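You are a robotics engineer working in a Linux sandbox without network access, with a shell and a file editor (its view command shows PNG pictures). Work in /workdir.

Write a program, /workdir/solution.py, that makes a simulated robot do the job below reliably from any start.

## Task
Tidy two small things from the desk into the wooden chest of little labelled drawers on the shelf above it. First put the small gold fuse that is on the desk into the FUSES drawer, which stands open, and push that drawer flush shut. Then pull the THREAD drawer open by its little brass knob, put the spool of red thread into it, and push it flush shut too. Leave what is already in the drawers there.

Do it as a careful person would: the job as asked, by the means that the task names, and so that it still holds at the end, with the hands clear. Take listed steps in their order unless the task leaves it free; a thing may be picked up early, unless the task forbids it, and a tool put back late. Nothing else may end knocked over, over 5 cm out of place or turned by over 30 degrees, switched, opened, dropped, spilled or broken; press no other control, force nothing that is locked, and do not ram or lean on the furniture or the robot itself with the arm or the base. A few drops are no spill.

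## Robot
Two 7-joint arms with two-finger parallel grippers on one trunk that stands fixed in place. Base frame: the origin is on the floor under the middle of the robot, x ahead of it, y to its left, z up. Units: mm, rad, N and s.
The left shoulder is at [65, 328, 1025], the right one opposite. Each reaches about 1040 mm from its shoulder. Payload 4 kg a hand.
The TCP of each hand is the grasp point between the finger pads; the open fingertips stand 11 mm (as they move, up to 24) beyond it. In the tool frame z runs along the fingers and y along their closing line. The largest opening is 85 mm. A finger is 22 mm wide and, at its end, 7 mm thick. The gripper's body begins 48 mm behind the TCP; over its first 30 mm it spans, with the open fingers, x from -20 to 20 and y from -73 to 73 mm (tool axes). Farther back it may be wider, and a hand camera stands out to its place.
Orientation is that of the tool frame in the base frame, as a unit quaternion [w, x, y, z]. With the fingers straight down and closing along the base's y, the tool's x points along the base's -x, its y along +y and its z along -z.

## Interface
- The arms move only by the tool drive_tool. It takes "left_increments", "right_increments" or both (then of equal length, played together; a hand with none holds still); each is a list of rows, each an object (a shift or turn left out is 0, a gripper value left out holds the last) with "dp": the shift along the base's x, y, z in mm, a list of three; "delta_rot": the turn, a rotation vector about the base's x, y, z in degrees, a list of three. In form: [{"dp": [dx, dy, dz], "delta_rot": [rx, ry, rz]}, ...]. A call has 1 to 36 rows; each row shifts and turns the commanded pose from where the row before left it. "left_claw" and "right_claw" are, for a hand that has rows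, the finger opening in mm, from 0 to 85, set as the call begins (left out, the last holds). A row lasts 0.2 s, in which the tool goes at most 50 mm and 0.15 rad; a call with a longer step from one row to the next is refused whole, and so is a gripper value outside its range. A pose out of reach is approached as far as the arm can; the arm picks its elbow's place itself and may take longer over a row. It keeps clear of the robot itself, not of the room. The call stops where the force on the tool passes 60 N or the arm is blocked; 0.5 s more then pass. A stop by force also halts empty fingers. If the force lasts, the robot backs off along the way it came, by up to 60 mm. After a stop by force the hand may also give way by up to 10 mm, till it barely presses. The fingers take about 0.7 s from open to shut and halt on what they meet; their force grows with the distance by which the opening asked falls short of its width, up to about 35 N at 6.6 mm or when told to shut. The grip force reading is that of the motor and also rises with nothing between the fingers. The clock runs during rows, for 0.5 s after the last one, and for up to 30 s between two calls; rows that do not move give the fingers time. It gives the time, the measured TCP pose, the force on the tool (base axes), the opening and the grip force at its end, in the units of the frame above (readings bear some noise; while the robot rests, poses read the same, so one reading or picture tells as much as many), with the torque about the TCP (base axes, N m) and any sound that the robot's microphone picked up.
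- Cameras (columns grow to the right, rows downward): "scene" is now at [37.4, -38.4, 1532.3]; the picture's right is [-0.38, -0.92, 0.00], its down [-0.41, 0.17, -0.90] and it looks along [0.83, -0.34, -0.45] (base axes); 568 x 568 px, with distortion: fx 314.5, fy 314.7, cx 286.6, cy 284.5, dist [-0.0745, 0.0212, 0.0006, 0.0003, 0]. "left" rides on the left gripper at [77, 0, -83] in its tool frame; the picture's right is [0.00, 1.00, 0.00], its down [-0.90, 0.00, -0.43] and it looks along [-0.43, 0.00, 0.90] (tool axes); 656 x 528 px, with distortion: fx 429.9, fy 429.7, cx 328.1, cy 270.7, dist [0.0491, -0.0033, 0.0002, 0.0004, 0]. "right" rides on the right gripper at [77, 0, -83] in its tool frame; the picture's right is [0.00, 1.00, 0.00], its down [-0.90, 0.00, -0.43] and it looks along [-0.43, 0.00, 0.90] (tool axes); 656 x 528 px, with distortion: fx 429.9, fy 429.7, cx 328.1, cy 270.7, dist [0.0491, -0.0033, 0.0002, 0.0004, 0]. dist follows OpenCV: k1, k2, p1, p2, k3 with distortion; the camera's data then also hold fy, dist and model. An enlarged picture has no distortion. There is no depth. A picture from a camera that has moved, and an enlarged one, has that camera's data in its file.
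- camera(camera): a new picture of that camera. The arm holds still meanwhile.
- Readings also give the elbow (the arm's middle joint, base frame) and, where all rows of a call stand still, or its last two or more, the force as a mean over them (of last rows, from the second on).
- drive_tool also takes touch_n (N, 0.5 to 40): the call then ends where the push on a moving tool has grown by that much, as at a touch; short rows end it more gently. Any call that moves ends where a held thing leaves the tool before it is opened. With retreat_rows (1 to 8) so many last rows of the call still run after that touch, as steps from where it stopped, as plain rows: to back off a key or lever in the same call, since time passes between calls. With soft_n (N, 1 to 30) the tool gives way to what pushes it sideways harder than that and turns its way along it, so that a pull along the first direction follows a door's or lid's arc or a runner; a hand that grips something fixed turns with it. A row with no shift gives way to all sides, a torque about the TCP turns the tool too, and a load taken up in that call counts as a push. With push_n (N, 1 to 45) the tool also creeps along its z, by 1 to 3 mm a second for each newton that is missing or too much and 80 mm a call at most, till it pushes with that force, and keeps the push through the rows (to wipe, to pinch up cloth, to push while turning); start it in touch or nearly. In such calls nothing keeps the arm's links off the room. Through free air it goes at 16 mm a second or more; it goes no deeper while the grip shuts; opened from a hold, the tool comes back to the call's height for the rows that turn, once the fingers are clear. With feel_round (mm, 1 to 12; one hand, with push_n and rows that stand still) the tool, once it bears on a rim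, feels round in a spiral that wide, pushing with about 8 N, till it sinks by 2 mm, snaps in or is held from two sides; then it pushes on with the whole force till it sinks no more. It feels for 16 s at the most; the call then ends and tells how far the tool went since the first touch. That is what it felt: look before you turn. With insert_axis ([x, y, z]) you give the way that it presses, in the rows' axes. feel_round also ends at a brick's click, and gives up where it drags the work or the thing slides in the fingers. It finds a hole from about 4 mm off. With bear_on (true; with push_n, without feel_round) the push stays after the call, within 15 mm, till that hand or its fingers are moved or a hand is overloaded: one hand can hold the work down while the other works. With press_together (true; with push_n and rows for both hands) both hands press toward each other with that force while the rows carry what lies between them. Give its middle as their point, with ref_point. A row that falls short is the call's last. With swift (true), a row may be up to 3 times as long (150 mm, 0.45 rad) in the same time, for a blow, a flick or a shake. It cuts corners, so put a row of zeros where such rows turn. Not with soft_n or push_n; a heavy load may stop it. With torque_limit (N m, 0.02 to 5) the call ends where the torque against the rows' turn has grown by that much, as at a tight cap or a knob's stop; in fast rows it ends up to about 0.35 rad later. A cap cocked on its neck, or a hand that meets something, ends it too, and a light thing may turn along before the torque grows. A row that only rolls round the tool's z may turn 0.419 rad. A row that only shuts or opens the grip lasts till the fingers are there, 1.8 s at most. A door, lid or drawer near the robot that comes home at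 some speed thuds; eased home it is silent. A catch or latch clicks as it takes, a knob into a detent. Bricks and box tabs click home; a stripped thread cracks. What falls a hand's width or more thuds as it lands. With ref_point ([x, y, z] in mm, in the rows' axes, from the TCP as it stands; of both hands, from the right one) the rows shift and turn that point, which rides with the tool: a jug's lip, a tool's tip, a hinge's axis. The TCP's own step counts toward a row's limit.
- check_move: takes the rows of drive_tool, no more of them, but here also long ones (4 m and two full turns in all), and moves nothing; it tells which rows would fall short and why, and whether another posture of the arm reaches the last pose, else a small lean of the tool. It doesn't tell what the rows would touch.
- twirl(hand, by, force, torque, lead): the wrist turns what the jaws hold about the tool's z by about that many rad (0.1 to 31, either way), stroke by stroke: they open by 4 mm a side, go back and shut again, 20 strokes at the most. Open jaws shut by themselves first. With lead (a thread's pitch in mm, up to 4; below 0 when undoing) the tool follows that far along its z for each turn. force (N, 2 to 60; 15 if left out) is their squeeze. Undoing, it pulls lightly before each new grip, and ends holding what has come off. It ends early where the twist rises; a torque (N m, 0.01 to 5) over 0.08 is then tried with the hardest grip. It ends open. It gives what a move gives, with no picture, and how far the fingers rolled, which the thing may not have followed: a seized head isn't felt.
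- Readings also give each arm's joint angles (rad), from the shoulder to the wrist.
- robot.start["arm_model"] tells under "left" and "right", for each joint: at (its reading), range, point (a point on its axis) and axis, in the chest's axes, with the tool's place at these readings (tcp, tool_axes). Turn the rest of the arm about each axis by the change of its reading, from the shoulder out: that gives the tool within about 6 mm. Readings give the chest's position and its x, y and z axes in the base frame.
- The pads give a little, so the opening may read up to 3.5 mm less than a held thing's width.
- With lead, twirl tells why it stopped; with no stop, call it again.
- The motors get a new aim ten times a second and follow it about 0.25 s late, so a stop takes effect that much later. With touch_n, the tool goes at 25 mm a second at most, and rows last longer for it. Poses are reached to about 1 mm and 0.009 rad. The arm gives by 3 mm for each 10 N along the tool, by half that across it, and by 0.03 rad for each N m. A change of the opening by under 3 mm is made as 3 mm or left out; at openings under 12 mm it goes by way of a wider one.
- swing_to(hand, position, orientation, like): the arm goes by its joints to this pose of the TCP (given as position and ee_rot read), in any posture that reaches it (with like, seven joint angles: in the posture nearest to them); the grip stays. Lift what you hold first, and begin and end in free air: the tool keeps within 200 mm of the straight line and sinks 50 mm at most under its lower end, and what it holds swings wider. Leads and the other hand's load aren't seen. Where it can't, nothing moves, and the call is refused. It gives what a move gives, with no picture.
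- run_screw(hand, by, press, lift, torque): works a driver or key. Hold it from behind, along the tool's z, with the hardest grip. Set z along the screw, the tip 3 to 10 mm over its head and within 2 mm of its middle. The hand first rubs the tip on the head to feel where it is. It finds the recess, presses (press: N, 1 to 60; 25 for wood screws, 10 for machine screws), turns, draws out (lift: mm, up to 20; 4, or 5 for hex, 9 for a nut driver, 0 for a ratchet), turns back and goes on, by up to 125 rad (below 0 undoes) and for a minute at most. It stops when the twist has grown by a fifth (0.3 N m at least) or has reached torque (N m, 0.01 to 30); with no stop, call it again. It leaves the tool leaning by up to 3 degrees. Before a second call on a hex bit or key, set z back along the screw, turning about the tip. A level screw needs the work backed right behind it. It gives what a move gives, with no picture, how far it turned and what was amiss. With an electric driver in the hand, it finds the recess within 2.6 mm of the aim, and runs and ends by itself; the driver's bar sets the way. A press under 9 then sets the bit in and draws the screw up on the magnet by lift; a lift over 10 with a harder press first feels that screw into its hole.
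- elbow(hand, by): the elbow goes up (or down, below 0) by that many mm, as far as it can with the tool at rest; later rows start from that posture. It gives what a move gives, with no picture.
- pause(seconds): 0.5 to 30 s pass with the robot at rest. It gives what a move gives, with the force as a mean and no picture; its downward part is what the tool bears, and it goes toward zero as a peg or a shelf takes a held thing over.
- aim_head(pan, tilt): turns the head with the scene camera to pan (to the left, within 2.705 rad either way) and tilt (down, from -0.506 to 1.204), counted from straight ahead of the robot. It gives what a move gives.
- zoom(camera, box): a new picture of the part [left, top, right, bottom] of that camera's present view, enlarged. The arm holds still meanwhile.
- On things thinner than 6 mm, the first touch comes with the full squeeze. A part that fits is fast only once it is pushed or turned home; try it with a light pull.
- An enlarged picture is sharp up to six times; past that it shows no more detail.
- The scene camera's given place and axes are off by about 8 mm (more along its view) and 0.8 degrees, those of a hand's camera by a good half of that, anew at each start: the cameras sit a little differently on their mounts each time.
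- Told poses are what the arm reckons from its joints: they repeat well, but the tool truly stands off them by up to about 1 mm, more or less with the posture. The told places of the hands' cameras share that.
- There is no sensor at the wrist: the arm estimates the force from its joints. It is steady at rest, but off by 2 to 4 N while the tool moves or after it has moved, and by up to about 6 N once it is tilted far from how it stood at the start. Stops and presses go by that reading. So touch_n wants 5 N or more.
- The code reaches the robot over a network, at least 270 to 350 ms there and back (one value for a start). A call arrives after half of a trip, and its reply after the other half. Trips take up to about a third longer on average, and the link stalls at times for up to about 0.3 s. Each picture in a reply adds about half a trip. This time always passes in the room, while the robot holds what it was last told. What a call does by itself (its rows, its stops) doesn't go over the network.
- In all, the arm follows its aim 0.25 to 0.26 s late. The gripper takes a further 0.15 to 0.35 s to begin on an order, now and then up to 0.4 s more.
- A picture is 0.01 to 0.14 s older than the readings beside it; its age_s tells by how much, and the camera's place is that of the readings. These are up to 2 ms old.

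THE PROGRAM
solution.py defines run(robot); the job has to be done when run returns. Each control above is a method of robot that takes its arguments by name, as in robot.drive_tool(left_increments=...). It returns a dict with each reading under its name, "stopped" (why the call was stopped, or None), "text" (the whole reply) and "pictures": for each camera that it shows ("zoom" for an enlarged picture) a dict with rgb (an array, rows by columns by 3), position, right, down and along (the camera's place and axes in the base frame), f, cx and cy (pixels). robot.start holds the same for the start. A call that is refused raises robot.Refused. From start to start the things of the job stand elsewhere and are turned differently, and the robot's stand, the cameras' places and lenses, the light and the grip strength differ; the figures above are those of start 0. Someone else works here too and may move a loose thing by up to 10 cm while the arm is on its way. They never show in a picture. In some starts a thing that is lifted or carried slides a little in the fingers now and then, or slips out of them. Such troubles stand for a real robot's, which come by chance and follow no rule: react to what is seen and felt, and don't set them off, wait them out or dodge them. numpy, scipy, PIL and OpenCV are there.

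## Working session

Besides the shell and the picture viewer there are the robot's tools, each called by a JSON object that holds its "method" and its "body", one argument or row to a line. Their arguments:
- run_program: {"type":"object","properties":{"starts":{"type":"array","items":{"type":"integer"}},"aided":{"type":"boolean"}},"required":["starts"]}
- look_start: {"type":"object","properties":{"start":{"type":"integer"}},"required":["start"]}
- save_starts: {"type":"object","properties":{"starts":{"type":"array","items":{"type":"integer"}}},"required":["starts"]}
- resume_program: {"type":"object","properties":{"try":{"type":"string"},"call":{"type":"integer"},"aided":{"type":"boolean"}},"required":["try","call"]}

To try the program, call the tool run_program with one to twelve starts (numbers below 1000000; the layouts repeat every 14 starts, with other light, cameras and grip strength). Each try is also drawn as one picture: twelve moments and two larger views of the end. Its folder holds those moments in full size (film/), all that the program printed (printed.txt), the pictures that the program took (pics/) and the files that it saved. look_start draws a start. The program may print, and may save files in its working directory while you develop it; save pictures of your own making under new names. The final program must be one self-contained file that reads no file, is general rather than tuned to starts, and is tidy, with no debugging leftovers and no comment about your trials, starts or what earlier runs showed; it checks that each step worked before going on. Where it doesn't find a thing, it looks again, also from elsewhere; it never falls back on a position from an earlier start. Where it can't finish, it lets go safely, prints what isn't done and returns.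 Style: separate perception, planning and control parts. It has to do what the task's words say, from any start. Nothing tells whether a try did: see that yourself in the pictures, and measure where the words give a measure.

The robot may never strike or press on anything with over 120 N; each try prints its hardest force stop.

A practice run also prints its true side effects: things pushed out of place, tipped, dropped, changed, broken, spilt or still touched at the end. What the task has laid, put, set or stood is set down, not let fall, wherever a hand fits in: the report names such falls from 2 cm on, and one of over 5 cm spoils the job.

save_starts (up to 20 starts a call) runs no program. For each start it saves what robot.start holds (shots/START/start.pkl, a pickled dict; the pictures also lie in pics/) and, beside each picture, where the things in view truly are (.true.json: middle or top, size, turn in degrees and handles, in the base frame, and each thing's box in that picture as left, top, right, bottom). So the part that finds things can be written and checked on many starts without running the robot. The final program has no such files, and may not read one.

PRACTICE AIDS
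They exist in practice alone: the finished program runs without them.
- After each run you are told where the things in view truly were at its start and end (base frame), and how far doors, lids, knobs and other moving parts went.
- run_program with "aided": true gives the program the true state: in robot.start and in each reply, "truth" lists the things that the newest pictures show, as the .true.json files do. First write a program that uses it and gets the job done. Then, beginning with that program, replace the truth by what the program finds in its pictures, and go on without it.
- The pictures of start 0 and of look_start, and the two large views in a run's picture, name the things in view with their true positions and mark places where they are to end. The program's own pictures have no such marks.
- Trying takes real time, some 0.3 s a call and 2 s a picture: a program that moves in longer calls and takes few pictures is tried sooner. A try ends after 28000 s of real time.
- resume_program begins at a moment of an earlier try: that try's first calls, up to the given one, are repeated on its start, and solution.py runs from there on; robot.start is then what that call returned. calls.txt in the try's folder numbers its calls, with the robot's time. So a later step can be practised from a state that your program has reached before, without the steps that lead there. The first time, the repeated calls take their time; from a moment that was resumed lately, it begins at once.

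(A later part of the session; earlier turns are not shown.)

```bash
cd /workdir && cat src/f_arm.py src/g_plan.py
```

```text
# ======================================================================================
# Planning: the arm and the room that it needs
# ======================================================================================

CAMERA_PLACE, CAMERA_ALONG = np.array([77.0, 0.0, -83.0]), unit([-0.43, 0.0, 0.90])
LINK_RADIUS = 50.0
MAX_BEND = 112.0
STIFFNESS = np.array([2.0, 0.0, 5.0, 0.0, 0.7, 0.0, 0.7])     # of each joint, against leaving its easy angle
TRAVEL_HEIGHT = 190.0   # of the fingers, over the clutter on the desk
CLOSE_EYES = ((-215.0, -45.0, 340.0), (-185.0, 65.0, 340.0), (-50.0, 50.0, 330.0), (-80.0, -60.0, 330.0))
SIDE_EYES = ((-60.0, -170.0, 330.0), (-90.0, -290.0, 315.0), (-330.0, 0.0, 310.0),
             (-90.0, 290.0, 315.0), (-60.0, 170.0, 330.0))


def looking_at(target, heading, pitch, distance, roll=0.0):
    """The tool pose whose camera looks at the target from that distance."""
    axes = tool_axes(heading, pitch, roll)
    return Pose(target - axes @ (CAMERA_PLACE + distance * CAMERA_ALONG), axes)


class Arm:
    """The measures of one arm, and its postures with the elbow up."""

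    def __init__(self, start, side):
        model = start["arm_model"][side]
        trunk = Pose(np.array(start["chest position"]), np.array(start["chest axes"]).T)
        self.pivots, self.axes = trunk.out(model["point"]), np.array([unit(trunk.axes @ a) for a in model["axis"]])
        self.angles, self.limits = np.array(model["at"]), np.array(model["range"]).T + [[0.02], [-0.02]]
        self.tool = Pose(trunk.out(model["tcp"]), trunk.axes @ np.array(model["tool_axes"]).T)
        self.shoulder = self.pivots[1]
        self.upper, self.fore, self.hand = np.linalg.norm(np.diff([*self.pivots[1::2], self.tool.origin], axis=0), axis=1)

    def tool_at(self, angles):
        origin, axes = self.tool.origin, self.tool.axes
        spins = Rotation.from_rotvec(self.axes * (angles - self.angles)[:, None]).as_matrix()
        for pivot, spin in zip(self.pivots[::-1], spins[::-1]):
            origin, axes = pivot + spin @ (origin - pivot), spin @ axes
        return Pose(origin, axes)

    def postures(self, pose):
        """Joint angles for the pose with the elbow up, the least twisted first."""
        easy = np.array([np.radians(self.heading_to(pose.origin)) * self.axes[0, 2], 0.3, 0.0, 1.5, 0.0, 0.7, 0.0])

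        def misses(angles):
            tool = self.tool_at(angles)
            return np.r_[tool.origin - pose.origin, 150.0 * (tool.axes - pose.axes).ravel(), STIFFNESS * (angles - easy)]

        found = []
        for wrist in ((0, 0.7, 0), (1.3, -0.7, -1.3), (-1.3, -0.7, 1.3), (0, 0.7, 2.4), (0, 0.7, -2.4)):
            fit = least_squares(misses, np.r_[easy[:4], wrist], bounds=self.limits, max_nfev=40, ftol=1e-4)
            if np.abs(fit.fun[:12]).max() < 4.0 and all(np.abs(fit.x - other).max() > 0.5 for other in found):
                found.append(fit.x)
        return sorted(found, key=lambda angles: np.sum((angles - easy)[::2] ** 4))

    def heading_to(self, point):
        return heading_of(point - self.shoulder)

    def wrist(self, pose):
        return pose.origin - self.hand * pose.axes[:, 2]

    def elbow(self, pose):
        span = self.wrist(pose) - self.shoulder
        length, along = np.linalg.norm(span), unit(span)
        ahead = min((self.upper ** 2 - self.fore ** 2 + length ** 2) / (2 * length), self.upper)
        return self.shoulder + ahead * along + np.sqrt(self.upper ** 2 - ahead ** 2) * unit(UP - along[2] * along)

    def bend(self, pose):
        return np.degrees(np.arccos(np.clip(unit(self.wrist(pose) - self.elbow(pose)) @ pose.axes[:, 2], -1, 1)))

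    def spare_reach(self, pose):
        """How far the wrist is from the limits of its stretch and fold; below 0 when out of reach."""
        length = np.linalg.norm(self.wrist(pose) - self.shoulder)
        spare = min(self.upper + self.fore - 12.0 - length, length - 265.0)
        return spare if spare < 0 else min(spare, 3.0 * (MAX_BEND - self.bend(pose)))

    def link_middles(self, pose):
        return np.linspace(self.wrist(pose), self.elbow(pose), 8)


def chest_boxes(chest):
    """Opposite corners, in the chest's frame, of the wall, the shelf, the knobs and the open drawers."""
    far, lowest = 5000.0, CELL[1] * min(row for _, row in chest.cells)
    boxes = [[(DRAWER_LENGTH, -far, -far), (far, far, far)],
             [(0.0, -far, lowest - SHELF_DROP - BRACKET_DROP), (far, far, far)],
             [(-SHELF_LEDGE, -far, lowest - SHELF_DROP), (far, far, lowest + UNDERSIDE_Z - 5.0)]]
    side, wall, knob = DRAWER_HALF_WIDTH, DRAWER_WALL, KNOB_RADIUS
    for cell in chest.cells:
        opening = chest.openings.get(cell, 0.0)
        parts = [[(-KNOB_LENGTH, -knob, KNOB_Z - knob), (0.0, knob, KNOB_Z + knob)]]
        if opening > 1.0:
            parts += [[(0.0, -side, UNDERSIDE_Z), (wall, side, RIM_Z)],
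                      [(0.0, -side, UNDERSIDE_Z), (opening, wall - side, RIM_Z)],
                      [(0.0, side - wall, UNDERSIDE_Z), (opening, side, RIM_Z)],
                      [(0.0, -side, UNDERSIDE_Z), (opening, side, FLOOR_Z)]]
        boxes += list(np.add(parts, [-opening, *(CELL * cell)]))
    return np.array(boxes)


def chest_clearance(chest, points):
    """The least distance from the points to the chest, its shelf and the wall (up to 60)."""
    local, least = chest.frame.into(points), 60.0
    boxes = chest_boxes(chest)
    near = ((boxes[:, 0] < local.max(0) + least) & (boxes[:, 1] > local.min(0) - least)).all(1)
    for low, high in boxes[near]:
        least = min(least, np.sqrt((np.maximum(np.maximum(low - local, local - high), 0.0) ** 2).sum(1).min()))
    return least


def between(poses, step, spin=0.12):
    """Poses in small steps along the way through the given ones, without the first."""
    steps = []
    for start, end in zip(poses, poses[1:]):
        shift, angle = start.distance(end)
        count = max(1, int(np.ceil(max(shift / step, angle / spin))))
        steps += [start.toward(end, (k + 1) / count) for k in range(count)]
    return steps


def room_at(arm, chest, pose, shape):
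    """The clearance from the chest of a hand with that shape, and of its forearm."""
    return min(chest_clearance(chest, pose.out(shape)),
               chest_clearance(chest, arm.link_middles(pose)) - LINK_RADIUS + 10.0)


def routes(arm, chest, start, goal, shape):
    """Ways from the start to the goal, shortest first, that are in reach and clear of the chest."""
    shape = shape[::5]
    margin = min(15.0, room_at(arm, chest, start, shape) - 1.0, room_at(arm, chest, goal, shape) - 1.0)
    spare = min(0.0, arm.spare_reach(start), arm.spare_reach(goal)) - 1.0
    first, last = chest.frame.into([start.origin, goal.origin])
    middle = (first + last) / 2

    def via(x, y, z, share):
        return Pose(chest.frame.out([x, y, z]), start.toward(goal, share).axes)

    ways = [[]]
    for x in (-130.0, -190.0, -250.0, -320.0, -400.0):
        ways += [[via(x, y, z, share)] for y in (middle[1], middle[1] - 150.0, middle[1] + 150.0)
                 for z in (first[2], middle[2], last[2]) for share in (0.0, 0.5, 1.0)]
        ways += [[via(min(x, first[0]), first[1], first[2] + rise * (last[2] - first[2]), 0.0),
                  via(min(x, last[0]), last[1], last[2], 1.0)] for rise in (0.0, 0.4)]
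    ways.sort(key=lambda way: sum(a.distance(b)[0] + 1.0 for a, b in zip([start] + way, way + [goal])))
    for way in ways:
        steps = between([start, *way, goal], 25.0)
        if all(arm.spare_reach(pose) >= spare for pose in steps) and \
                all(room_at(arm, chest, pose, shape) >= margin for pose in steps):
            yield [*way, goal]


def swing_is_clear(arm, chest, start, goal, shape):
    """Whether all joints can turn together between two (pose, joint angles), well clear of chest and desk."""
    (first, now), (last, angles) = start, goal
    margin = min(30.0, room_at(arm, chest, first, shape) - 3.0, room_at(arm, chest, last, shape) - 3.0)
    lowest = min(pose.out(shape)[:, 2].min() for pose in (first, last))
    lowest -= np.clip(lowest - USUAL_DESK_Z - CLUTTER_HEIGHT - 20.0, 20.0, 42.0)
    shares = np.linspace(0.0, 1.0, 5 + int(np.abs(angles - now).max() / 0.08))
    offset = first.origin - arm.tool_at(now).origin
    path = (arm.tool_at(now + share * (angles - now)).shifted(offset) for share in shares)
    return margin > 10.0 and all(np.linalg.norm(pose.origin - first.toward(last, share).origin) < 160.0
                                 and pose.out(shape)[:, 2].min() > lowest
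                                 and room_at(arm, chest, pose, shape) > margin - 3.0
                                 for pose, share in zip(path, shares))


def plan_swings(arm, chest, now, start, goal, shape):
    """The fewest (pose, joint angles) along the straight way by which to swing to the goal's best posture; or None."""
    poses = [start.toward(goal, share) for share in (0.0, 0.25, 0.5, 0.75)] + [goal]

    @lru_cache(None)
    def postures(k):
        return arm.postures(poses[k]) if k else [now]

    @lru_cache(None)
    def way_to(k, choice):
        stop = poses[k], postures(k)[choice]
        for before in range(k):
            for other, angles in enumerate(postures(before)):
                if swing_is_clear(arm, chest, (poses[before], angles), stop, shape[::5]):
                    way = way_to(before, other) if before else []
                    if way is not None:
                        return way + [stop]
        return None

    return next(filter(None, (way_to(4, choice) for choice in range(len(postures(4))))), None)


def first_in_reach(arm, chest, poses):
    """The first of the poses that the arm reaches with the open hand well clear of the chest, or None."""
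    shape = hand_points(WIDE_OPEN)[::5]
    return next((pose for pose in poses
                 if arm.spare_reach(pose) > 10.0 and room_at(arm, chest, pose, shape) > 17.0), None)


def label_viewpoints(arm, chest, cell):
    """Poses from which to see the labels near a drawer, turned about all axes to show the camera's mount."""
    middle = np.mean([chest.slot(other).origin for other in chest.cells], axis=0)
    target = 0.55 * chest.slot(cell).origin + 0.45 * middle
    heading = chest.heading + np.clip(wrap(arm.heading_to(target) - chest.heading) / 2, -12.0, 12.0)
    turns = [(0, 12, 0), (-25, 5, 35), (-30, 25, 0), (-25, 0, -40), (0, 25, -35), (25, 5, -35), (30, 25, 0), (25, 0, 40)]
    poses = [first_in_reach(arm, chest, (looking_at(target, heading + share * yaw, share * pitch, distance, roll)
                                         for share in (1.0, 0.6) for distance in (310.0, 270.0)))
             for yaw, pitch, roll in turns]
    return [pose for pose in poses if pose is not None]


def search_viewpoints(arm, chest, focus):
    """Poses from which to look over the desk, beginning near a spot on it: first from afar, then from other sides."""
    first = chest.frame.into(focus)
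    spots = [chest.frame.out([x, first[1] + y, first[2]]) for y in (0.0, 250.0, -250.0, 500.0, -500.0)
             for x in ([first[0]] if abs(y) > 300.0 else [first[0], -60.0 if first[0] < -150.0 else -300.0])]
    for swerve, pitches, distances in ((0.0, (30.0, 40.0, 50.0), (560.0, 480.0, 420.0)),
                                       (40.0, (45.0, 35.0, 55.0), (420.0, 480.0)),
                                       (-40.0, (45.0, 35.0, 55.0), (420.0, 480.0))):
        for spot in sorted(spots, key=lambda spot: abs(chest.frame.into(spot)[0] - first[0])):
            pose = first_in_reach(arm, chest, (looking_at(spot, arm.heading_to(spot) + swerve, pitch, distance)
                                               for distance in distances for pitch in pitches))
            if pose is not None:
                yield pose


def survey_viewpoints(arm, chest, spot, eyes):
    """Poses with the camera at these places about a spot on the desk, to see it and the ground before it."""
    natural = wrap(arm.heading_to(spot) - chest.heading)
    frame = Pose(spot, turn("z", chest.heading + 0.5 * natural))

    def tries(eye):
        for back in (0.0, 60.0, -50.0):
            place = frame.out(np.subtract(eye, [back, 0.0, 0.0]))
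            for share in (0.16, 0.08):
                heading = heading_of(frame.axes[:, 0]) - share * eye[1]
                ahead, _, height = (frame.out([-50.0, 0.0, 0.0]) - place) @ turn("z", heading)
                pitch = min(np.degrees(np.arctan2(-height, ahead) + np.arcsin(CAMERA_ALONG[0])), 50.0)
                for more in (0.0, 12.0, -12.0, 22.0):
                    axes = tool_axes(heading, pitch + more)
                    yield Pose(place - axes @ CAMERA_PLACE, axes)

    return [pose for pose in (first_in_reach(arm, chest, tries(eye)) for eye in eyes) if pose is not None]


def drawer_viewpoints(arm, chest, cell):
    """Poses from which to see a drawer's label aslant, together with the labels around it."""
    drawer = chest.drawer(cell)
    target = (drawer.origin + chest.slot(cell).origin) / 2 + 35.0 * UP
    lean = np.clip(wrap(arm.heading_to(target) - chest.heading), -15.0, 15.0)
    poses = (looking_at(target, chest.heading + yaw, pitch, distance)
             for distance, pitch in ((250.0, 12.0), (290.0, 5.0)) for yaw in (lean, lean - 20.0, lean + 20.0))
    return [pose for pose in poses if first_in_reach(arm, chest, [pose])]


def inside_viewpoints(arm, chest, cell):
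    """Poses from which to see down into an open drawer."""
    drawer = chest.drawer(cell)
    target = drawer.out([chest.openings[cell] / 2 + 5.0, 0.0, RIM_Z - 25.0])
    lean = np.clip(wrap(arm.heading_to(target) - chest.heading), -10.0, 10.0)
    poses = (looking_at(target, chest.heading + yaw, pitch, distance) for pitch in (36.0, 30.0, 24.0, 18.0)
             for distance in (190.0, 175.0) for yaw in (lean, lean - 20.0, lean + 20.0))
    return [pose for pose in poses if first_in_reach(arm, chest, [pose])]


def knob_grip(chest, cell, opening):
    """The pose of a hand that holds the knob of a drawer at that opening."""
    axes = tool_axes(chest.heading, 15.0)
    return Pose(chest.drawer(cell, opening).out([-KNOB_HEAD, 0.0, KNOB_Z]) - 12.0 * axes[:, 2], axes)


def knob_touch(chest, cell, opening):
    """The pose of a shut hand whose fingertips touch the knob of a drawer at that opening."""
    axes = tool_axes(chest.heading, 6.0)
    return Pose(chest.drawer(cell, opening).out([-KNOB_LENGTH, 0.0, KNOB_Z]) - fingertip(0.0) * axes[:, 2], axes)


# ======================================================================================
# Planning: grips, and places in a drawer
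# ======================================================================================

PAD_SPARE = 7.0     # by which a thing may stand off its place and still be caught by the pads


@dataclass
class Hold:
    """A thing as it sits between the fingers."""
    kind: Kind
    pose: Pose      # in the tool frame
    width: float

    @property
    def release_opening(self):
        return round(self.width + 5.0)

    def points(self):
        return self.pose.out(self.kind.points())


@dataclass
class Grip:
    hold: Hold
    pose: Pose
    opening: int
    clearance: float
    for_drawer: bool    # whether the thing can go into the drawer as it is then held
    cost: float
    high: Pose = None


@dataclass
class Placing:
    front: Pose
    over: Pose
    low: Pose
    pitch: float
    fall: float
    gap: float


def standing_hold(kind, pitch, height, flipped=False):
    """The hold on a standing thing with the pads' lowest corner at that height, and nearly on its axis."""
    sign, level = (-1.0 if flipped else 1.0), height - kind.half_height
    width = 2 * max(radius for _, radius, *ends in kind.parts if max(sign * np.array(ends)) > level + 1.0)
    axes, slope, length = tool_axes(0.0, pitch), np.tan(np.radians(np.clip(pitch, 1.0, 89.0))), kind.half_height - level
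    beyond = max(0.0, PAD_SPARE - length * slope) - max(0.0, PAD_SPARE - length / slope)
    tool = Pose([beyond, 0.0, level] - axes @ [-PAD_HALF_WIDTH, 0.0, fingertip(width)], axes)
    return Hold(kind, Pose(tool.into(np.zeros(3)), axes.T @ turn("x", 180.0 * flipped)), width)


def grip_poses(arm, kind, thing, desk_z, drawer_pitch, height):
    """All ways to take a resting thing, each with its pitch against the thing and its swerve from the arm's line."""
    natural = arm.heading_to(thing.origin)
    if not is_lying(thing):
        for pitch in np.r_[drawer_pitch + np.array([0.0, 4.0, 8.0]), np.arange(88.0, drawer_pitch + 12.0, -9.0)]:
            hold = standing_hold(kind, pitch, height, flipped=thing.axes[2, 2] < 0)
            for swerve in np.arange(-120.0, 121.0, 6.0):
                axes = tool_axes(natural + swerve, pitch)
                yield hold, Pose(thing.origin - axes @ hold.pose.origin, axes), pitch, swerve
        return
    for flipped in (False, True):
        top = thing.axes[:, 2] * (-1.0 if flipped else 1.0)
        for pitch in np.r_[drawer_pitch, drawer_pitch - 8.0, 10.0, 0.0, -15.0, -30.0, -45.0]:
            hold = standing_hold(kind, pitch, min(height, kind.half_height), flipped)
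            axes = np.c_[-UP, np.cross(top, -UP), top] @ tool_axes(0.0, pitch)
            pose = Pose(thing.origin - axes @ hold.pose.origin, axes)
            pose = pose.shifted((desk_z + 4.0 - pose.out(np.vstack(finger_parts(round(hold.width))))[:, 2].min()) * UP)
            yield (Hold(kind, Pose(pose.into(thing.origin), hold.pose.axes), hold.width), pose, pitch,
                   wrap(heading_of(top) - natural))


def raised(arm, chest, pose, shape):
    """The pose lifted clear of the clutter as far as the shelf and the arm's reach allow, or None."""
    for rise in (TRAVEL_HEIGHT, 155.0, 120.0, 90.0):
        steps = between([pose, pose.shifted(rise * UP)], 40.0)
        if all(arm.spare_reach(step) > 0.0 and room_at(arm, chest, step, shape[::5]) > 12.0 for step in [pose] + steps):
            return steps[-1]
    return None


def plan_grips(arm, chest, desk, kind, thing, drawer_pitch, failed):
    """Grips, best first: clear of the other things, unlike those that failed, and at the pitch for the drawer."""
    grips, desk_z = [], desk.frame.origin[2]
    for rank, height in enumerate(kind.grip_heights):
        for hold, pose, pitch, swerve in grip_poses(arm, kind, thing, desk_z, drawer_pitch, height):
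            tilt = abs(pitch - drawer_pitch)
            doubt = sum(np.exp(-(shift / 40.0) ** 2 - (angle / 0.3) ** 2) for shift, angle in map(pose.distance, failed))
            for play in (8.0, 4.0) if arm.spare_reach(pose) > 0.0 else ():
                opening = round((2 * kind.radius if is_lying(thing) else hold.width) + 2 * play)
                points = pose.out(hand_points(opening))
                behind_fingers = pose.into(points)[:, 2] < -30.0
                clearance = min(desk.gaps(points).min(), points[behind_fingers, 2].min() - desk_z)
                cost = (0.4 * max(0.0, 14.0 - clearance) ** 2 + 300.0 * doubt + 15.0 * tilt / kind.max_tilt
                        + 60.0 * (tilt > kind.max_tilt) + 0.04 * abs(swerve) + 3.0 * rank + (8.0 - play)
                        + 0.05 * max(0.0, 60.0 - arm.spare_reach(pose)))
                grips.append(Grip(hold, pose, opening, clearance, tilt <= kind.max_tilt, cost))
    for grip in sorted(grips, key=lambda grip: grip.cost):
        grip.high = raised(arm, chest, grip.pose, hand_points(grip.opening))
        if grip.high is not None:
            yield grip


def plan_moves_aside(arm, chest, desk, grip, drawer_pitch):
    """Poses (high, low), best first, that set a thing down where it can be taken anew for the drawer."""
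    kind, middle = grip.hold.kind, grip.pose.out(grip.hold.pose.origin)
    spot = np.r_[desk.roomiest_spot()[:2], middle[2]]
    shape, options = hand_points(grip.opening), []
    for spin in np.arange(-120.0, 121.0, 15.0):
        low = Pose(spot + turn("z", spin) @ (grip.pose.origin - middle), turn("z", spin) @ grip.pose.axes)
        high, clearance = raised(arm, chest, low, shape), desk.gaps(low.out(shape)).min()
        if high is not None and clearance > 5.0:
            ease = max(arm.spare_reach(pose) - 0.3 * abs(swerve) for _, pose, pitch, swerve in
                       grip_poses(arm, kind, Pose(spot, low.axes @ grip.hold.pose.axes), desk.frame.origin[2],
                                  drawer_pitch, kind.grip_heights[0]) if pitch == drawer_pitch)
            options.append((0.1 * abs(spin) - min(ease, 40.0) - min(clearance, 20.0), high, low))
    return [option[1:] for option in sorted(options, key=lambda option: option[0])]


class DrawerMap:
    """An open drawer from above, in its own frame: what a hand must keep over, and a thing beside."""

    XS, YS = np.arange(-60.0, 200.0), np.arange(-130.0, 131.0)
    MARGIN = 2.5

    def __init__(self, opening, spools):
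        x, y = np.meshgrid(self.XS, self.YS, indexing="ij")
        side, margin = np.abs(y), self.MARGIN
        to_walls = np.minimum(x - DRAWER_WALL, DRAWER_HALF_WIDTH - DRAWER_WALL - side)
        to_spools = np.min([np.hypot(x - a, y - b) - SPOOL.radius for a, b in spools] + [to_walls + 99.0], axis=0)
        self.gap = np.minimum(to_walls, to_spools)
        on_drawer = (x > -margin) & (side < DRAWER_HALF_WIDTH + margin)
        self.ground = margin + np.select([on_drawer & (to_walls < margin), to_spools < margin, on_drawer],
                                         [RIM_Z, FLOOR_Z + 2 * SPOOL.half_height, FLOOR_Z], KNOB_Z + KNOB_RADIUS)
        off_knob = np.abs(y - CELL[0] * np.round(y / CELL[0])) - KNOB_RADIUS
        self.overhung = x > opening - 2 * margin - KNOB_LENGTH * (off_knob < 2 * margin)

    def read(self, layer, places, points):
        """The layer's values under the points, for each of the places that they are moved to."""
        i, j = (np.clip(np.round(places[:, None, k] + points[None, :, k] - span[0]).astype(int), 0, len(span) - 1)
                for k, span in enumerate((self.XS, self.YS)))
        return layer[i, j]


def underside(points, depth):
    """The lowest of the points in each small square of the ground, within that depth of the very lowest."""
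    points = points[np.argsort(points[:, 2])]
    points = points[points[:, 2] < points[0, 2] + depth]
    return points[np.unique(np.round(points[:, 0] / 2.0) * 1000 + np.round(points[:, 1] / 2.0), return_index=True)[1]]


def plan_placings(arm, chest, cell, spools, hold_at):
    """Ways, best first, to let a thing go low and upright on free floor; hold_at gives the hold for a pitch."""
    drawer, opening = chest.drawer(cell), chest.openings[cell]
    chart, natural = DrawerMap(opening, spools), wrap(arm.heading_to(drawer.origin) - chest.heading)
    grid = np.dstack(np.meshgrid(np.arange(20.0, opening - 10.0, 2.0), np.arange(-28.0, 29.0))).reshape(-1, 2)
    roomy = chart.read(chart.gap, grid, np.zeros((1, 2)))[:, 0]
    grid = grid[roomy > min(hold_at(30.0).kind.radius + 1.0, roomy.max() - 1.0) + max(0.0, roomy.max() - 25.0)]
    options = []
    for pitch in np.arange(15.0, 50.0, 3.0):
        hold = hold_at(pitch)
        shape = np.vstack([hand_points(hold.release_opening), *finger_parts(round(hold.width))[::5]])
        for yaw in np.arange(-54.0, 55.0, 6.0):
            axes = tool_axes(yaw, pitch)
            hand, thing = ((points - hold.pose.origin) @ axes.T for points in (shape, hold.points()))
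            tilt = np.degrees(np.arccos(min(1.0, abs((axes @ hold.pose.axes)[2, 2]))))
            over_z = RIM_Z + max(14.0 - thing[:, 2].min(), 6.0 - hand[:, 2].min())

            def tool_at(x, y, z):
                return Pose(drawer.out([x, y, z] - axes @ hold.pose.origin), drawer.axes @ axes)

            if arm.spare_reach(tool_at(30.0, 0.0, over_z)) < -10.0:
                continue
            gaps = chart.read(chart.gap, grid, underside(thing, 50.0)).min(1)
            places, gaps = grid[gaps > 1.5], gaps[gaps > 1.5]
            both = np.vstack([hand, thing])
            upper = both[(both[:, 0] > -25.0) & (both[:, 2] + over_z > CELL[1] + KNOB_Z - KNOB_RADIUS - 5.0)]
            free = ~chart.read(chart.overhung, places, upper[::3]).any(1)
            places, gaps, lower = places[free], gaps[free], underside(hand, 45.0)
            rest_z = FLOOR_Z - thing[:, 2].min()
            low_z = np.maximum((chart.read(chart.ground, places, lower) - lower[:, 2]).max(1), rest_z + 1.0)
            costs = (low_z - rest_z + 0.25 * np.maximum(0.0, 11.0 - gaps) ** 2 + 12.0 * (tilt / hold.kind.max_tilt) ** 2
                     + 0.03 * abs(yaw - natural))
            for k in np.argsort(costs)[:150:3]:
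                over, low = tool_at(*places[k], over_z), tool_at(*places[k], low_z[k])
                front = over.shifted(-(places[k, 0] + 85.0) * drawer.axes[:, 0])
                spare = arm.spare_reach(over)
                if spare > 0.0:
                    options.append((costs[k] + 0.2 * max(0.0, 15.0 - spare), shape, hold,
                                    Placing(front, over, low, pitch, low_z[k] - rest_z, gaps[k])))
    for _, shape, hold, placing in sorted(options, key=lambda option: option[0]):
        if all(arm.spare_reach(pose) > 0.0 and room_at(arm, chest, pose, np.vstack([shape, hold.points()])) > 1.5
               for pose in between([placing.low, placing.low, placing.over, placing.front], 15.0)):
            yield placing
```

```bash
cd /workdir && cat src/m_control.py src/p_job.py
```

```text
# ======================================================================================
# Control
# ======================================================================================

PARK_PLACE, PARK_PITCH = np.array([390.0, 390.0, 1090.0]), 50.0
PARK_POSTURE = [0.0, -0.4, 0.0, 2.2, 0.0, 0.7, 0.0]
MAX_ROWS = 36
EMPTY_OPENING = 12.0


class Link:
    """The calls to the robot, with its newest readings."""

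    def __init__(self, robot):
        self.robot, self.start, self.readings = robot, robot.start, robot.start

    def call(self, name, **arguments):
        try:
            reply = getattr(self.robot, name)(**arguments)
        except self.robot.Refused as refusal:
            raise NoWay(f"{name} was refused: {refusal}") from None
        if "left_position" in reply and name != "check_move":
            self.readings = reply
        return reply


class Head:
    def __init__(self, link):
        self.link = link

    def look(self, pan, tilt):
        self.link.call("aim_head", pan=float(np.radians(pan)), tilt=float(np.radians(tilt)))
        return View(self.link.call("camera", camera="scene")["pictures"]["scene"])

    def enlarge(self, view, points):
        """A closer picture of the part of the present view that holds the points."""
        pixels = view.project(points)
        half = min(np.ptp(pixels, axis=0).max(), view.size.min() - 2) / 2
        middle = np.clip((pixels.min(0) + pixels.max(0)) / 2, half, view.size - 1 - half)
        box = [int(value) for value in np.r_[middle - half, middle + half]]
        return View(self.link.call("zoom", camera="scene", box=box)["pictures"]["zoom"])


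class Hand:
    """One arm with its gripper and its camera."""

    def __init__(self, link, side):
        self.link, self.side, self.arm = link, side, Arm(link.start, side)
        self.mount_error = np.zeros(6)
        self.hold = None
        self.park_pose = Pose(PARK_PLACE * [1, 1 if side == "left" else -1, 1], tool_axes(0.0, PARK_PITCH))

    def reading(self, name):
        return np.array(self.link.readings[f"{self.side}_{name}"], float)

    @property
    def pose(self):
        return Pose(self.reading("position"), Rotation.from_quat(np.roll(self.reading("ee_rot"), -1)).as_matrix())

    @property
    def opening(self):
        return float(self.reading("opening"))

    @property
    def shape(self):
        points = hand_points(round(self.opening))
        return points if self.hold is None else np.vstack([points, self.hold.points()])

    def look(self):
        view = View(self.link.call("camera", camera=self.side)["pictures"][self.side], self.mount_error)
        view.hide([self.pose.out(part) for part in finger_parts(round(self.opening))])
        return view

    # ---- the fingers

    def set_opening(self, opening):
        self.hold = None
        self.link.call("drive_tool", **{f"{self.side}_increments": [{}], f"{self.side}_claw": float(opening)})

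    def close_on(self, hold):
        """Shut the fingers; tells whether they met something as wide as the thing."""
        self.set_opening(0.0)
        if hold.width - 8.0 < self.opening < 2 * hold.kind.radius + 3.0:
            self.hold = replace(hold, width=max(hold.width, self.opening))
        return self.hold is not None

    def order(self, name, **arguments):
        """Have the arm move, and make sure that what it held is still there; tells why it stopped, or None."""
        stopped = self.link.call(name, **arguments)["stopped"]
        if self.hold is not None:
            if stopped:
                self.link.call("pause", seconds=0.5)
            if self.opening < EMPTY_OPENING:
                kind, self.hold = self.hold.kind, None
                raise Missed(f"the {kind.name} slipped from the fingers", self.pose.origin)
        return stopped

    # ---- straight moves

    def rows(self, poses):
        return {f"{self.side}_increments": [
            {"dp": (end.origin - start.origin).tolist(),
             "delta_rot": Rotation.from_matrix(end.axes @ start.axes.T).as_rotvec(degrees=True).tolist()}
            for start, end in zip([self.pose] + poses, poses)]}

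    def can_follow(self, poses):
        return not self.link.call("check_move", **self.rows(poses)).get(f"{self.side} hand would fall short")

    def drive(self, poses, step=30.0, **options):
        """Go through the poses; tells why the robot stopped, or None."""
        steps = between([self.pose] + poses, step)
        for first in range(0, len(steps), MAX_ROWS):
            stopped = self.order("drive_tool", **self.rows(steps[first:first + MAX_ROWS]), **options)
            if stopped:
                return stopped
        return None

    def move(self, poses, step=30.0, within=3.0):
        """Go through the poses in free air, and make sure that the last is reached."""
        for way in (poses, poses[-1:]):
            stopped = self.drive(way, step)
            if stopped:
                raise Trouble(f"the {self.side} arm was stopped: {stopped}")
            shift, angle = self.pose.distance(poses[-1])
            if (shift < within and angle < 0.03) or shift > 25.0:
                break
        if shift > 4.0 or angle > 0.04:
            raise Trouble(f"the {self.side} hand fell {shift:.0f} mm short")

    def rise_to(self, pose):
        """Go straight up to the height of the pose."""
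        self.move([Pose(np.r_[self.pose.origin[:2], pose.origin[2]], pose.axes)], step=12.0)

    # ---- longer ways

    def swing(self, pose, angles):
        """Go by the joints; tells whether the robot took the order."""
        orientation = np.roll(Rotation.from_matrix(pose.axes).as_quat(), 1)
        try:
            stopped = self.order("swing_to", hand=self.side, position=pose.origin.tolist(),
                                 orientation=orientation.tolist(), like=list(map(float, angles)))
        except NoWay:
            return False
        if stopped:
            raise Trouble(f"the {self.side} arm was stopped: {stopped}")
        return True

    def go_direct(self, chest, goal):
        """Go by the joints into the easiest posture, or else in a straight line; tells whether either was possible."""
        swings = plan_swings(self.arm, chest, self.reading("joint angles"), self.pose, goal, self.shape)
        if swings is None or not all(self.swing(pose, angles) for pose, angles in swings):
            if not self.can_follow([goal]):
                return False
            self.move([goal])
        return True

    def travel(self, chest, goal):
        """Go to the goal round the chest and its shelf; tells whether there was a way."""
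        for rank in (0, 1, 5, 20):
            way = next(islice(routes(self.arm, chest, self.pose, goal, self.shape), rank, None), None)
            if way is None:
                return False
            if all(self.go_direct(chest, pose) for pose in way):
                return True
        return False

    def views_from(self, chest, poses):
        """A picture from each of the poses that can be reached."""
        return (self.look() for pose in poses if self.travel(chest, pose))


# ======================================================================================
# The job
# ======================================================================================

FLUSH, WORKING_OPENING = 1.0, 110.0
HOVER, TOUCH = 55.0, 7.0
ATTEMPTS = 10


@dataclass
class Site:
    """A thing on the desk, with the map round it and the views that this was made from."""
    kind: Kind
    thing: Pose
    desk: DeskMap
    views: list


class Job:
    def __init__(self, robot):
        self.link = Link(robot)
        self.head = Head(self.link)
        self.hands = [Hand(self.link, side) for side in ("left", "right")]
        self.hand = None        # the hand at work
        self.chest = None
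        self.cells = {}         # of the drawers, by their words
        self.desk_z = None
        self.last_grip = None
        self.blocked = []       # poses of grips that the hand could not get down to

    # ---- the chest

    def find_chest(self, words):
        """Take the arms out of the view, look round with the head for the chest, and read its labels."""
        for hand in self.hands:
            hand.swing(hand.park_pose, PARK_POSTURE)
        pan, tilt = np.degrees(self.link.start["head pan, tilt"])
        for turned, tilted in [(0, 10), (0, tilt), (35, 10), (-35, 10), (75, 10), (-75, 10), (0, -10)]:
            rough = guess_chest(self.head.look(np.clip(pan + turned, -150, 150), tilted))
            if rough is None:
                continue
            labels = np.array([rough.slot(cell).origin for cell in rough.cells])
            view = self.head.look(heading_of(labels.mean(0)), tilted)
            around = [label + rough.frame.axes @ [0.0, *(CELL * side)] for label in labels for side in (-1.5, 1.5)]
            view = self.head.enlarge(view, np.array(around))
            chest = guess_chest(view)
            if chest is not None and all(fit_chest([view], chest, reach) for reach in (15.0, 6.0)):
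                cells = read_drawers(view, chest, words)
                if len(cells) == len(words):
                    self.chest, self.cells = chest, cells
                    return
        raise Trouble("the chest with the drawers " + " and ".join(words) + " was not found")

    def put_hand_to_work(self, cell):
        """Choose the hand nearer to a drawer, and measure the chest and the camera's mount with it."""
        chest = self.chest
        hand = min(self.hands, key=lambda hand: np.linalg.norm(hand.arm.shoulder - chest.slot(cell).origin))
        if hand is self.hand:
            return
        self.park()
        self.hand = hand
        views = list(hand.views_from(chest, label_viewpoints(hand.arm, chest, cell)))
        any(fit_chest([view], chest, 32.0) for view in views)
        if len(views) < 3 or not all(fit_chest(views, chest, reach) for reach in (15.0, 5.0)):
            raise Trouble(f"the {hand.side} hand's camera did not make out the chest")

    def park(self):
        if self.hand is not None:
            self.hand.travel(self.chest, self.hand.park_pose)

    def check_opening(self, word):
        """Measure how far the drawer stands out, and make sure of its label."""
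        cell = self.cells[word]
        for view in self.hand.views_from(self.chest, drawer_viewpoints(self.hand.arm, self.chest, cell)):
            opening, corners = measure_opening(view, self.chest, cell) or (None, None)
            if opening is not None and word_likeness(view, corners, word) > LEGIBLE:
                self.chest.openings[cell] = opening if opening >= FLUSH else 0.0
                return self.chest.openings[cell]
        raise Trouble(f"the label of the {word} drawer was not seen")

    def go_before_knob(self, word, pose, finger_opening):
        self.hand.set_opening(finger_opening)
        if not self.hand.travel(self.chest, pose):
            raise Trouble(f"the knob of the {word} drawer is out of reach")

    def leave_knob(self):
        self.hand.move([self.hand.pose.shifted(-45.0 * self.chest.frame.axes[:, 0])])
        self.hand.set_opening(WIDE_OPEN)

    def pull_open(self, word):
        """Pull a drawer out by its knob, unless it stands open."""
        chest, cell = self.chest, self.cells[word]
        self.put_hand_to_work(cell)
        hand, opening = self.hand, self.check_opening(word)
        for force in (20.0, 30.0, 40.0):
            if opening > WORKING_OPENING - 8.0:
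                return
            self.go_before_knob(word, knob_grip(chest, cell, opening + 55.0), 46.0)
            if not hand.drive([knob_grip(chest, cell, opening)], step=5.0, touch_n=12.0):
                hand.set_opening(0.0)
                if abs(hand.opening - 2 * KNOB_RADIUS) < 6.0:
                    start, outward = hand.pose, -chest.frame.axes[:, 0]
                    hand.drive([start.shifted((WORKING_OPENING - opening) * outward)], step=5.0, touch_n=force)
                    chest.openings[cell] = opening + (hand.pose.origin - start.origin) @ outward
                hand.set_opening(46.0)
            self.leave_knob()
            opening = self.check_opening(word)
        if opening < WORKING_OPENING - 20.0:
            raise Trouble(f"the {word} drawer does not open")

    def push_shut(self, word):
        """Ease a drawer home with the fingertips on its knob, till it is seen to be flush."""
        hand, chest, cell = self.hand, self.chest, self.cells[word]
        for force in (12.0, 25.0, 40.0):
            opening = chest.openings[cell]
            self.go_before_knob(word, knob_touch(chest, cell, opening + 25.0), 0.0)
            hand.move([knob_touch(chest, cell, opening + 8.0)], within=1.0)
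            if not hand.drive([knob_touch(chest, cell, min(opening, 7.0))], step=5.0, touch_n=force):
                hand.drive([knob_touch(chest, cell, -4.0 - 0.35 * force)], step=0.5, touch_n=force)
            fingertips = hand.pose.out([0.0, 0.0, fingertip(0.0)])
            chest.openings[cell] = max(0.0, -chest.slot(cell).into(fingertips)[0] - KNOB_LENGTH)
            self.leave_knob()
            if self.check_opening(word) < FLUSH:
                return
        raise Trouble(f"the {word} drawer stands {chest.openings[cell]:.0f} mm out")

    # ---- the desk

    def likely_spots(self, kind, focus):
        """Spots on the desk where a thing seems to be, found by looking about from the focus outward."""
        hand, chest, sightings = self.hand, self.chest, []
        for count, view in enumerate(hand.views_from(chest, search_viewpoints(hand.arm, chest, focus))):
            sightings += [sighting for sighting in find_things(view, kind, focus[2], focus, 800.0)
                          if -DESK_DEPTH < chest.frame.into(sighting.pose.origin)[0] < DRAWER_LENGTH]
            sightings.sort(key=lambda sighting: sighting.promise)
            while sightings and sightings[-1].promise > (GOOD_PROMISE if count < 2 else FAIR_PROMISE):
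                yield np.r_[sightings.pop().pose.origin[:2], focus[2]]

    def survey(self, kind, spot):
        """Look closely at a spot on the desk; gives the site of the thing there, or None."""
        hand, chest = self.hand, self.chest
        for _ in range(2):
            views = list(hand.views_from(chest, survey_viewpoints(hand.arm, chest, spot, CLOSE_EYES)))
            desk_z = measure_desk_height(views, spot, DESK_Z_RANGE if self.desk_z is None else 6.0)
            thing = desk_z and locate_near(views, kind, np.r_[spot[:2], desk_z], 160.0)
            if thing is None:
                return None
            aimed_at, spot = spot, np.r_[thing.origin[:2], desk_z]
            if np.linalg.norm((spot - aimed_at)[:2]) < 50.0:
                break
        desk = DeskMap(views, Pose(spot, chest.frame.axes), thing.out(kind.points()))
        if desk.stands_free < 0.4:
            return None
        self.desk_z = desk_z
        return Site(kind, thing, desk, views)

    def locate(self, kind, focus, last_seen_there):
        """Find a thing on the desk, beginning at the focus; gives its site, or None."""
        focus, tried = np.r_[focus[:2], self.desk_z or USUAL_DESK_Z], []
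        for spot in chain([focus] if last_seen_there else [], self.likely_spots(kind, focus)):
            if sum(np.linalg.norm(spot - other) < 45.0 for other in tried) < 2:
                site = self.survey(kind, spot)
                if site is not None:
                    return site
                tried.append(spot)
        return None

    def choose_grip(self, site, drawer_pitch):
        """Bring the hand over the thing for the best grip; in a narrow place, look from the sides first."""
        hand, chest, frame = self.hand, self.chest, site.desk.frame

        def grips():
            return plan_grips(hand.arm, chest, site.desk, site.kind, site.thing, drawer_pitch, self.blocked)

        best = next(grips(), None)
        if best is not None and (best.clearance < 10.0 or not best.for_drawer):
            site.views += hand.views_from(chest, survey_viewpoints(hand.arm, chest, frame.origin, SIDE_EYES))
            site.desk = DeskMap(site.views, frame, site.thing.out(site.kind.points()))
        for grip in islice(grips(), 15):
            if hand.travel(chest, grip.high) and hand.can_follow([grip.pose]):
                return grip
        raise Trouble(f"the {site.kind.name} is out of reach")

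    def lower_onto(self, grip, pose):
        if self.hand.drive([pose], step=5.0, touch_n=TOUCH):
            self.blocked.append(grip.pose)
            raise Missed(f"the hand met something on its way down to the {grip.hold.kind.name}", pose.origin)

    def pick_up(self, site, grip):
        """Go down on the thing from above, looking at it once more on the way; take it and lift it."""
        hand, kind = self.hand, site.kind
        try:
            hand.set_opening(grip.opening)
            self.lower_onto(grip, grip.pose.shifted(HOVER * UP))
            view = hand.look()
            seen = fit_resting([view], [tints(view)], kind, [site.thing])
            shift = seen.pose.origin - site.thing.origin
            if seen.likeness < 0.4 or np.linalg.norm(shift) > 5.0:
                raise Missed(f"the {kind.name} is no longer where it was", site.thing.origin)
            self.last_grip = replace(grip, pose=grip.pose.shifted(shift))
            hand.move([self.last_grip.pose.shifted(HOVER * UP)], within=1.0)
            self.lower_onto(grip, self.last_grip.pose)
            if not hand.close_on(grip.hold):
                hand.set_opening(grip.opening)
                raise Missed(f"the fingers did not close on the {kind.name}", site.thing.origin)
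            hand.rise_to(grip.high)
        except Missed:
            hand.rise_to(grip.high)
            raise

    def set_down(self, options):
        """Stand the held thing on the desk by the first of the pairs of poses (high, low) that is in reach."""
        hand, hold = self.hand, self.hand.hold
        for high, low in options:
            if hand.travel(self.chest, high) and hand.can_follow([low]):
                try:
                    hand.move([low.shifted(25.0 * UP)], step=15.0)
                    hand.drive([low.shifted(-2.0 * UP)], step=1.5, touch_n=TOUCH)
                    hand.set_opening(2 * hold.kind.radius + 8.0)
                finally:
                    hand.rise_to(high)
                return low.out(hold.pose.origin)
        raise Trouble(f"no place was found to set the {hold.kind.name} down")

    # ---- the inside of a drawer

    def put_in(self, word, spools):
        """Carry the held thing over the drawer, lower it as far as the hand goes in, and let it go."""
        hand, chest, hold = self.hand, self.chest, self.hand.hold
        for placing in islice(plan_placings(hand.arm, chest, self.cells[word], spools, lambda pitch: hold), 0, 200, 20):
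            if hand.travel(chest, placing.front) and hand.can_follow([placing.over, placing.low]):
                try:
                    hand.move([placing.over], step=15.0, within=1.0)
                    hand.drive([placing.low.shifted(-8.0 * UP)], step=1.5, touch_n=TOUCH)
                    hand.set_opening(hold.release_opening)
                finally:
                    hand.rise_to(placing.over)
                    hand.move([placing.front], step=15.0)
                return
        raise Trouble(f"the hand does not reach into the {word} drawer")

    def look_inside(self, word):
        """A view down into an open drawer, always from the same place."""
        hand, chest = self.hand, self.chest
        hand.set_opening(WIDE_OPEN)
        for view in hand.views_from(chest, inside_viewpoints(hand.arm, chest, self.cells[word])):
            return view
        raise Trouble(f"the inside of the {word} drawer cannot be seen")

    def put_away(self, kind, word):
        """Fetch a thing from the desk, again if it gets away, till it is in the open drawer."""
        self.pull_open(word)
        hand, chest, cell = self.hand, self.chest, self.cells[word]
        drawer, before = chest.drawer(cell), self.look_inside(word)
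        spools = standing_spools(before, drawer)
        model = next(plan_placings(hand.arm, chest, cell, spools,
                                   lambda pitch: standing_hold(kind, pitch, kind.grip_heights[0])), None)
        if model is None:
            raise Trouble(f"there is no room for the {kind.name} in the {word} drawer")
        focus, seen, let_go_inside = chest.slot(cell).out([-DESK_DEPTH / 2, 100.0, 0.0]), False, False
        for _ in range(ATTEMPTS):
            hand.set_opening(WIDE_OPEN)
            site = self.locate(kind, focus, seen)
            if site is None:
                if let_go_inside:
                    return
                raise Trouble(f"the {kind.name} was not found on the desk")
            try:
                seen, let_go_inside = True, False
                grip = self.choose_grip(site, model.pitch)
                self.pick_up(site, grip)
                if not grip.for_drawer:
                    focus = self.set_down(plan_moves_aside(hand.arm, chest, site.desk, grip, model.pitch))
                    continue
                self.put_in(word, spools)
                focus, let_go_inside = drawer.origin, True
            except Missed as missed:
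                print(f"Trying again: {missed}.")
                focus = missed.place
                if np.linalg.norm(focus - drawer.origin) > 250.0:
                    continue
            if changed_area(before, self.look_inside(word), drawer, chest.openings[cell]) > THING_AREA:
                return
        raise Trouble(f"the {kind.name} got away too often")

    def withdraw(self):
        """Stand what is still held where it was taken, and take the hand away."""
        if self.hand is not None and self.hand.hold is not None:
            self.set_down([(self.last_grip.high, self.last_grip.pose)])
        self.park()


def run(robot):
    job = Job(robot)
    steps = [("find the chest of drawers", job.find_chest, [["FUSES", "THREAD"]]),
             ("put the fuse into the FUSES drawer", job.put_away, [FUSE, "FUSES"]),
             ("push the FUSES drawer shut", job.push_shut, ["FUSES"]),
             ("pull the THREAD drawer open and put the spool into it", job.put_away, [SPOOL, "THREAD"]),
             ("push the THREAD drawer shut", job.push_shut, ["THREAD"])]
    for done, (_, step, arguments) in enumerate(steps):
        try:
            step(*arguments)
        except Trouble as trouble:
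            print(f"Stopped: {trouble}. Not done: " + "; ".join(name for name, _, _ in steps[done:]) + ".")
            break
    else:
        print("The fuse and the spool are in their drawers, and both drawers are shut.")
    try:
        job.withdraw()
    except Trouble as trouble:
        print(f"The hand could not be put away: {trouble}.")
```

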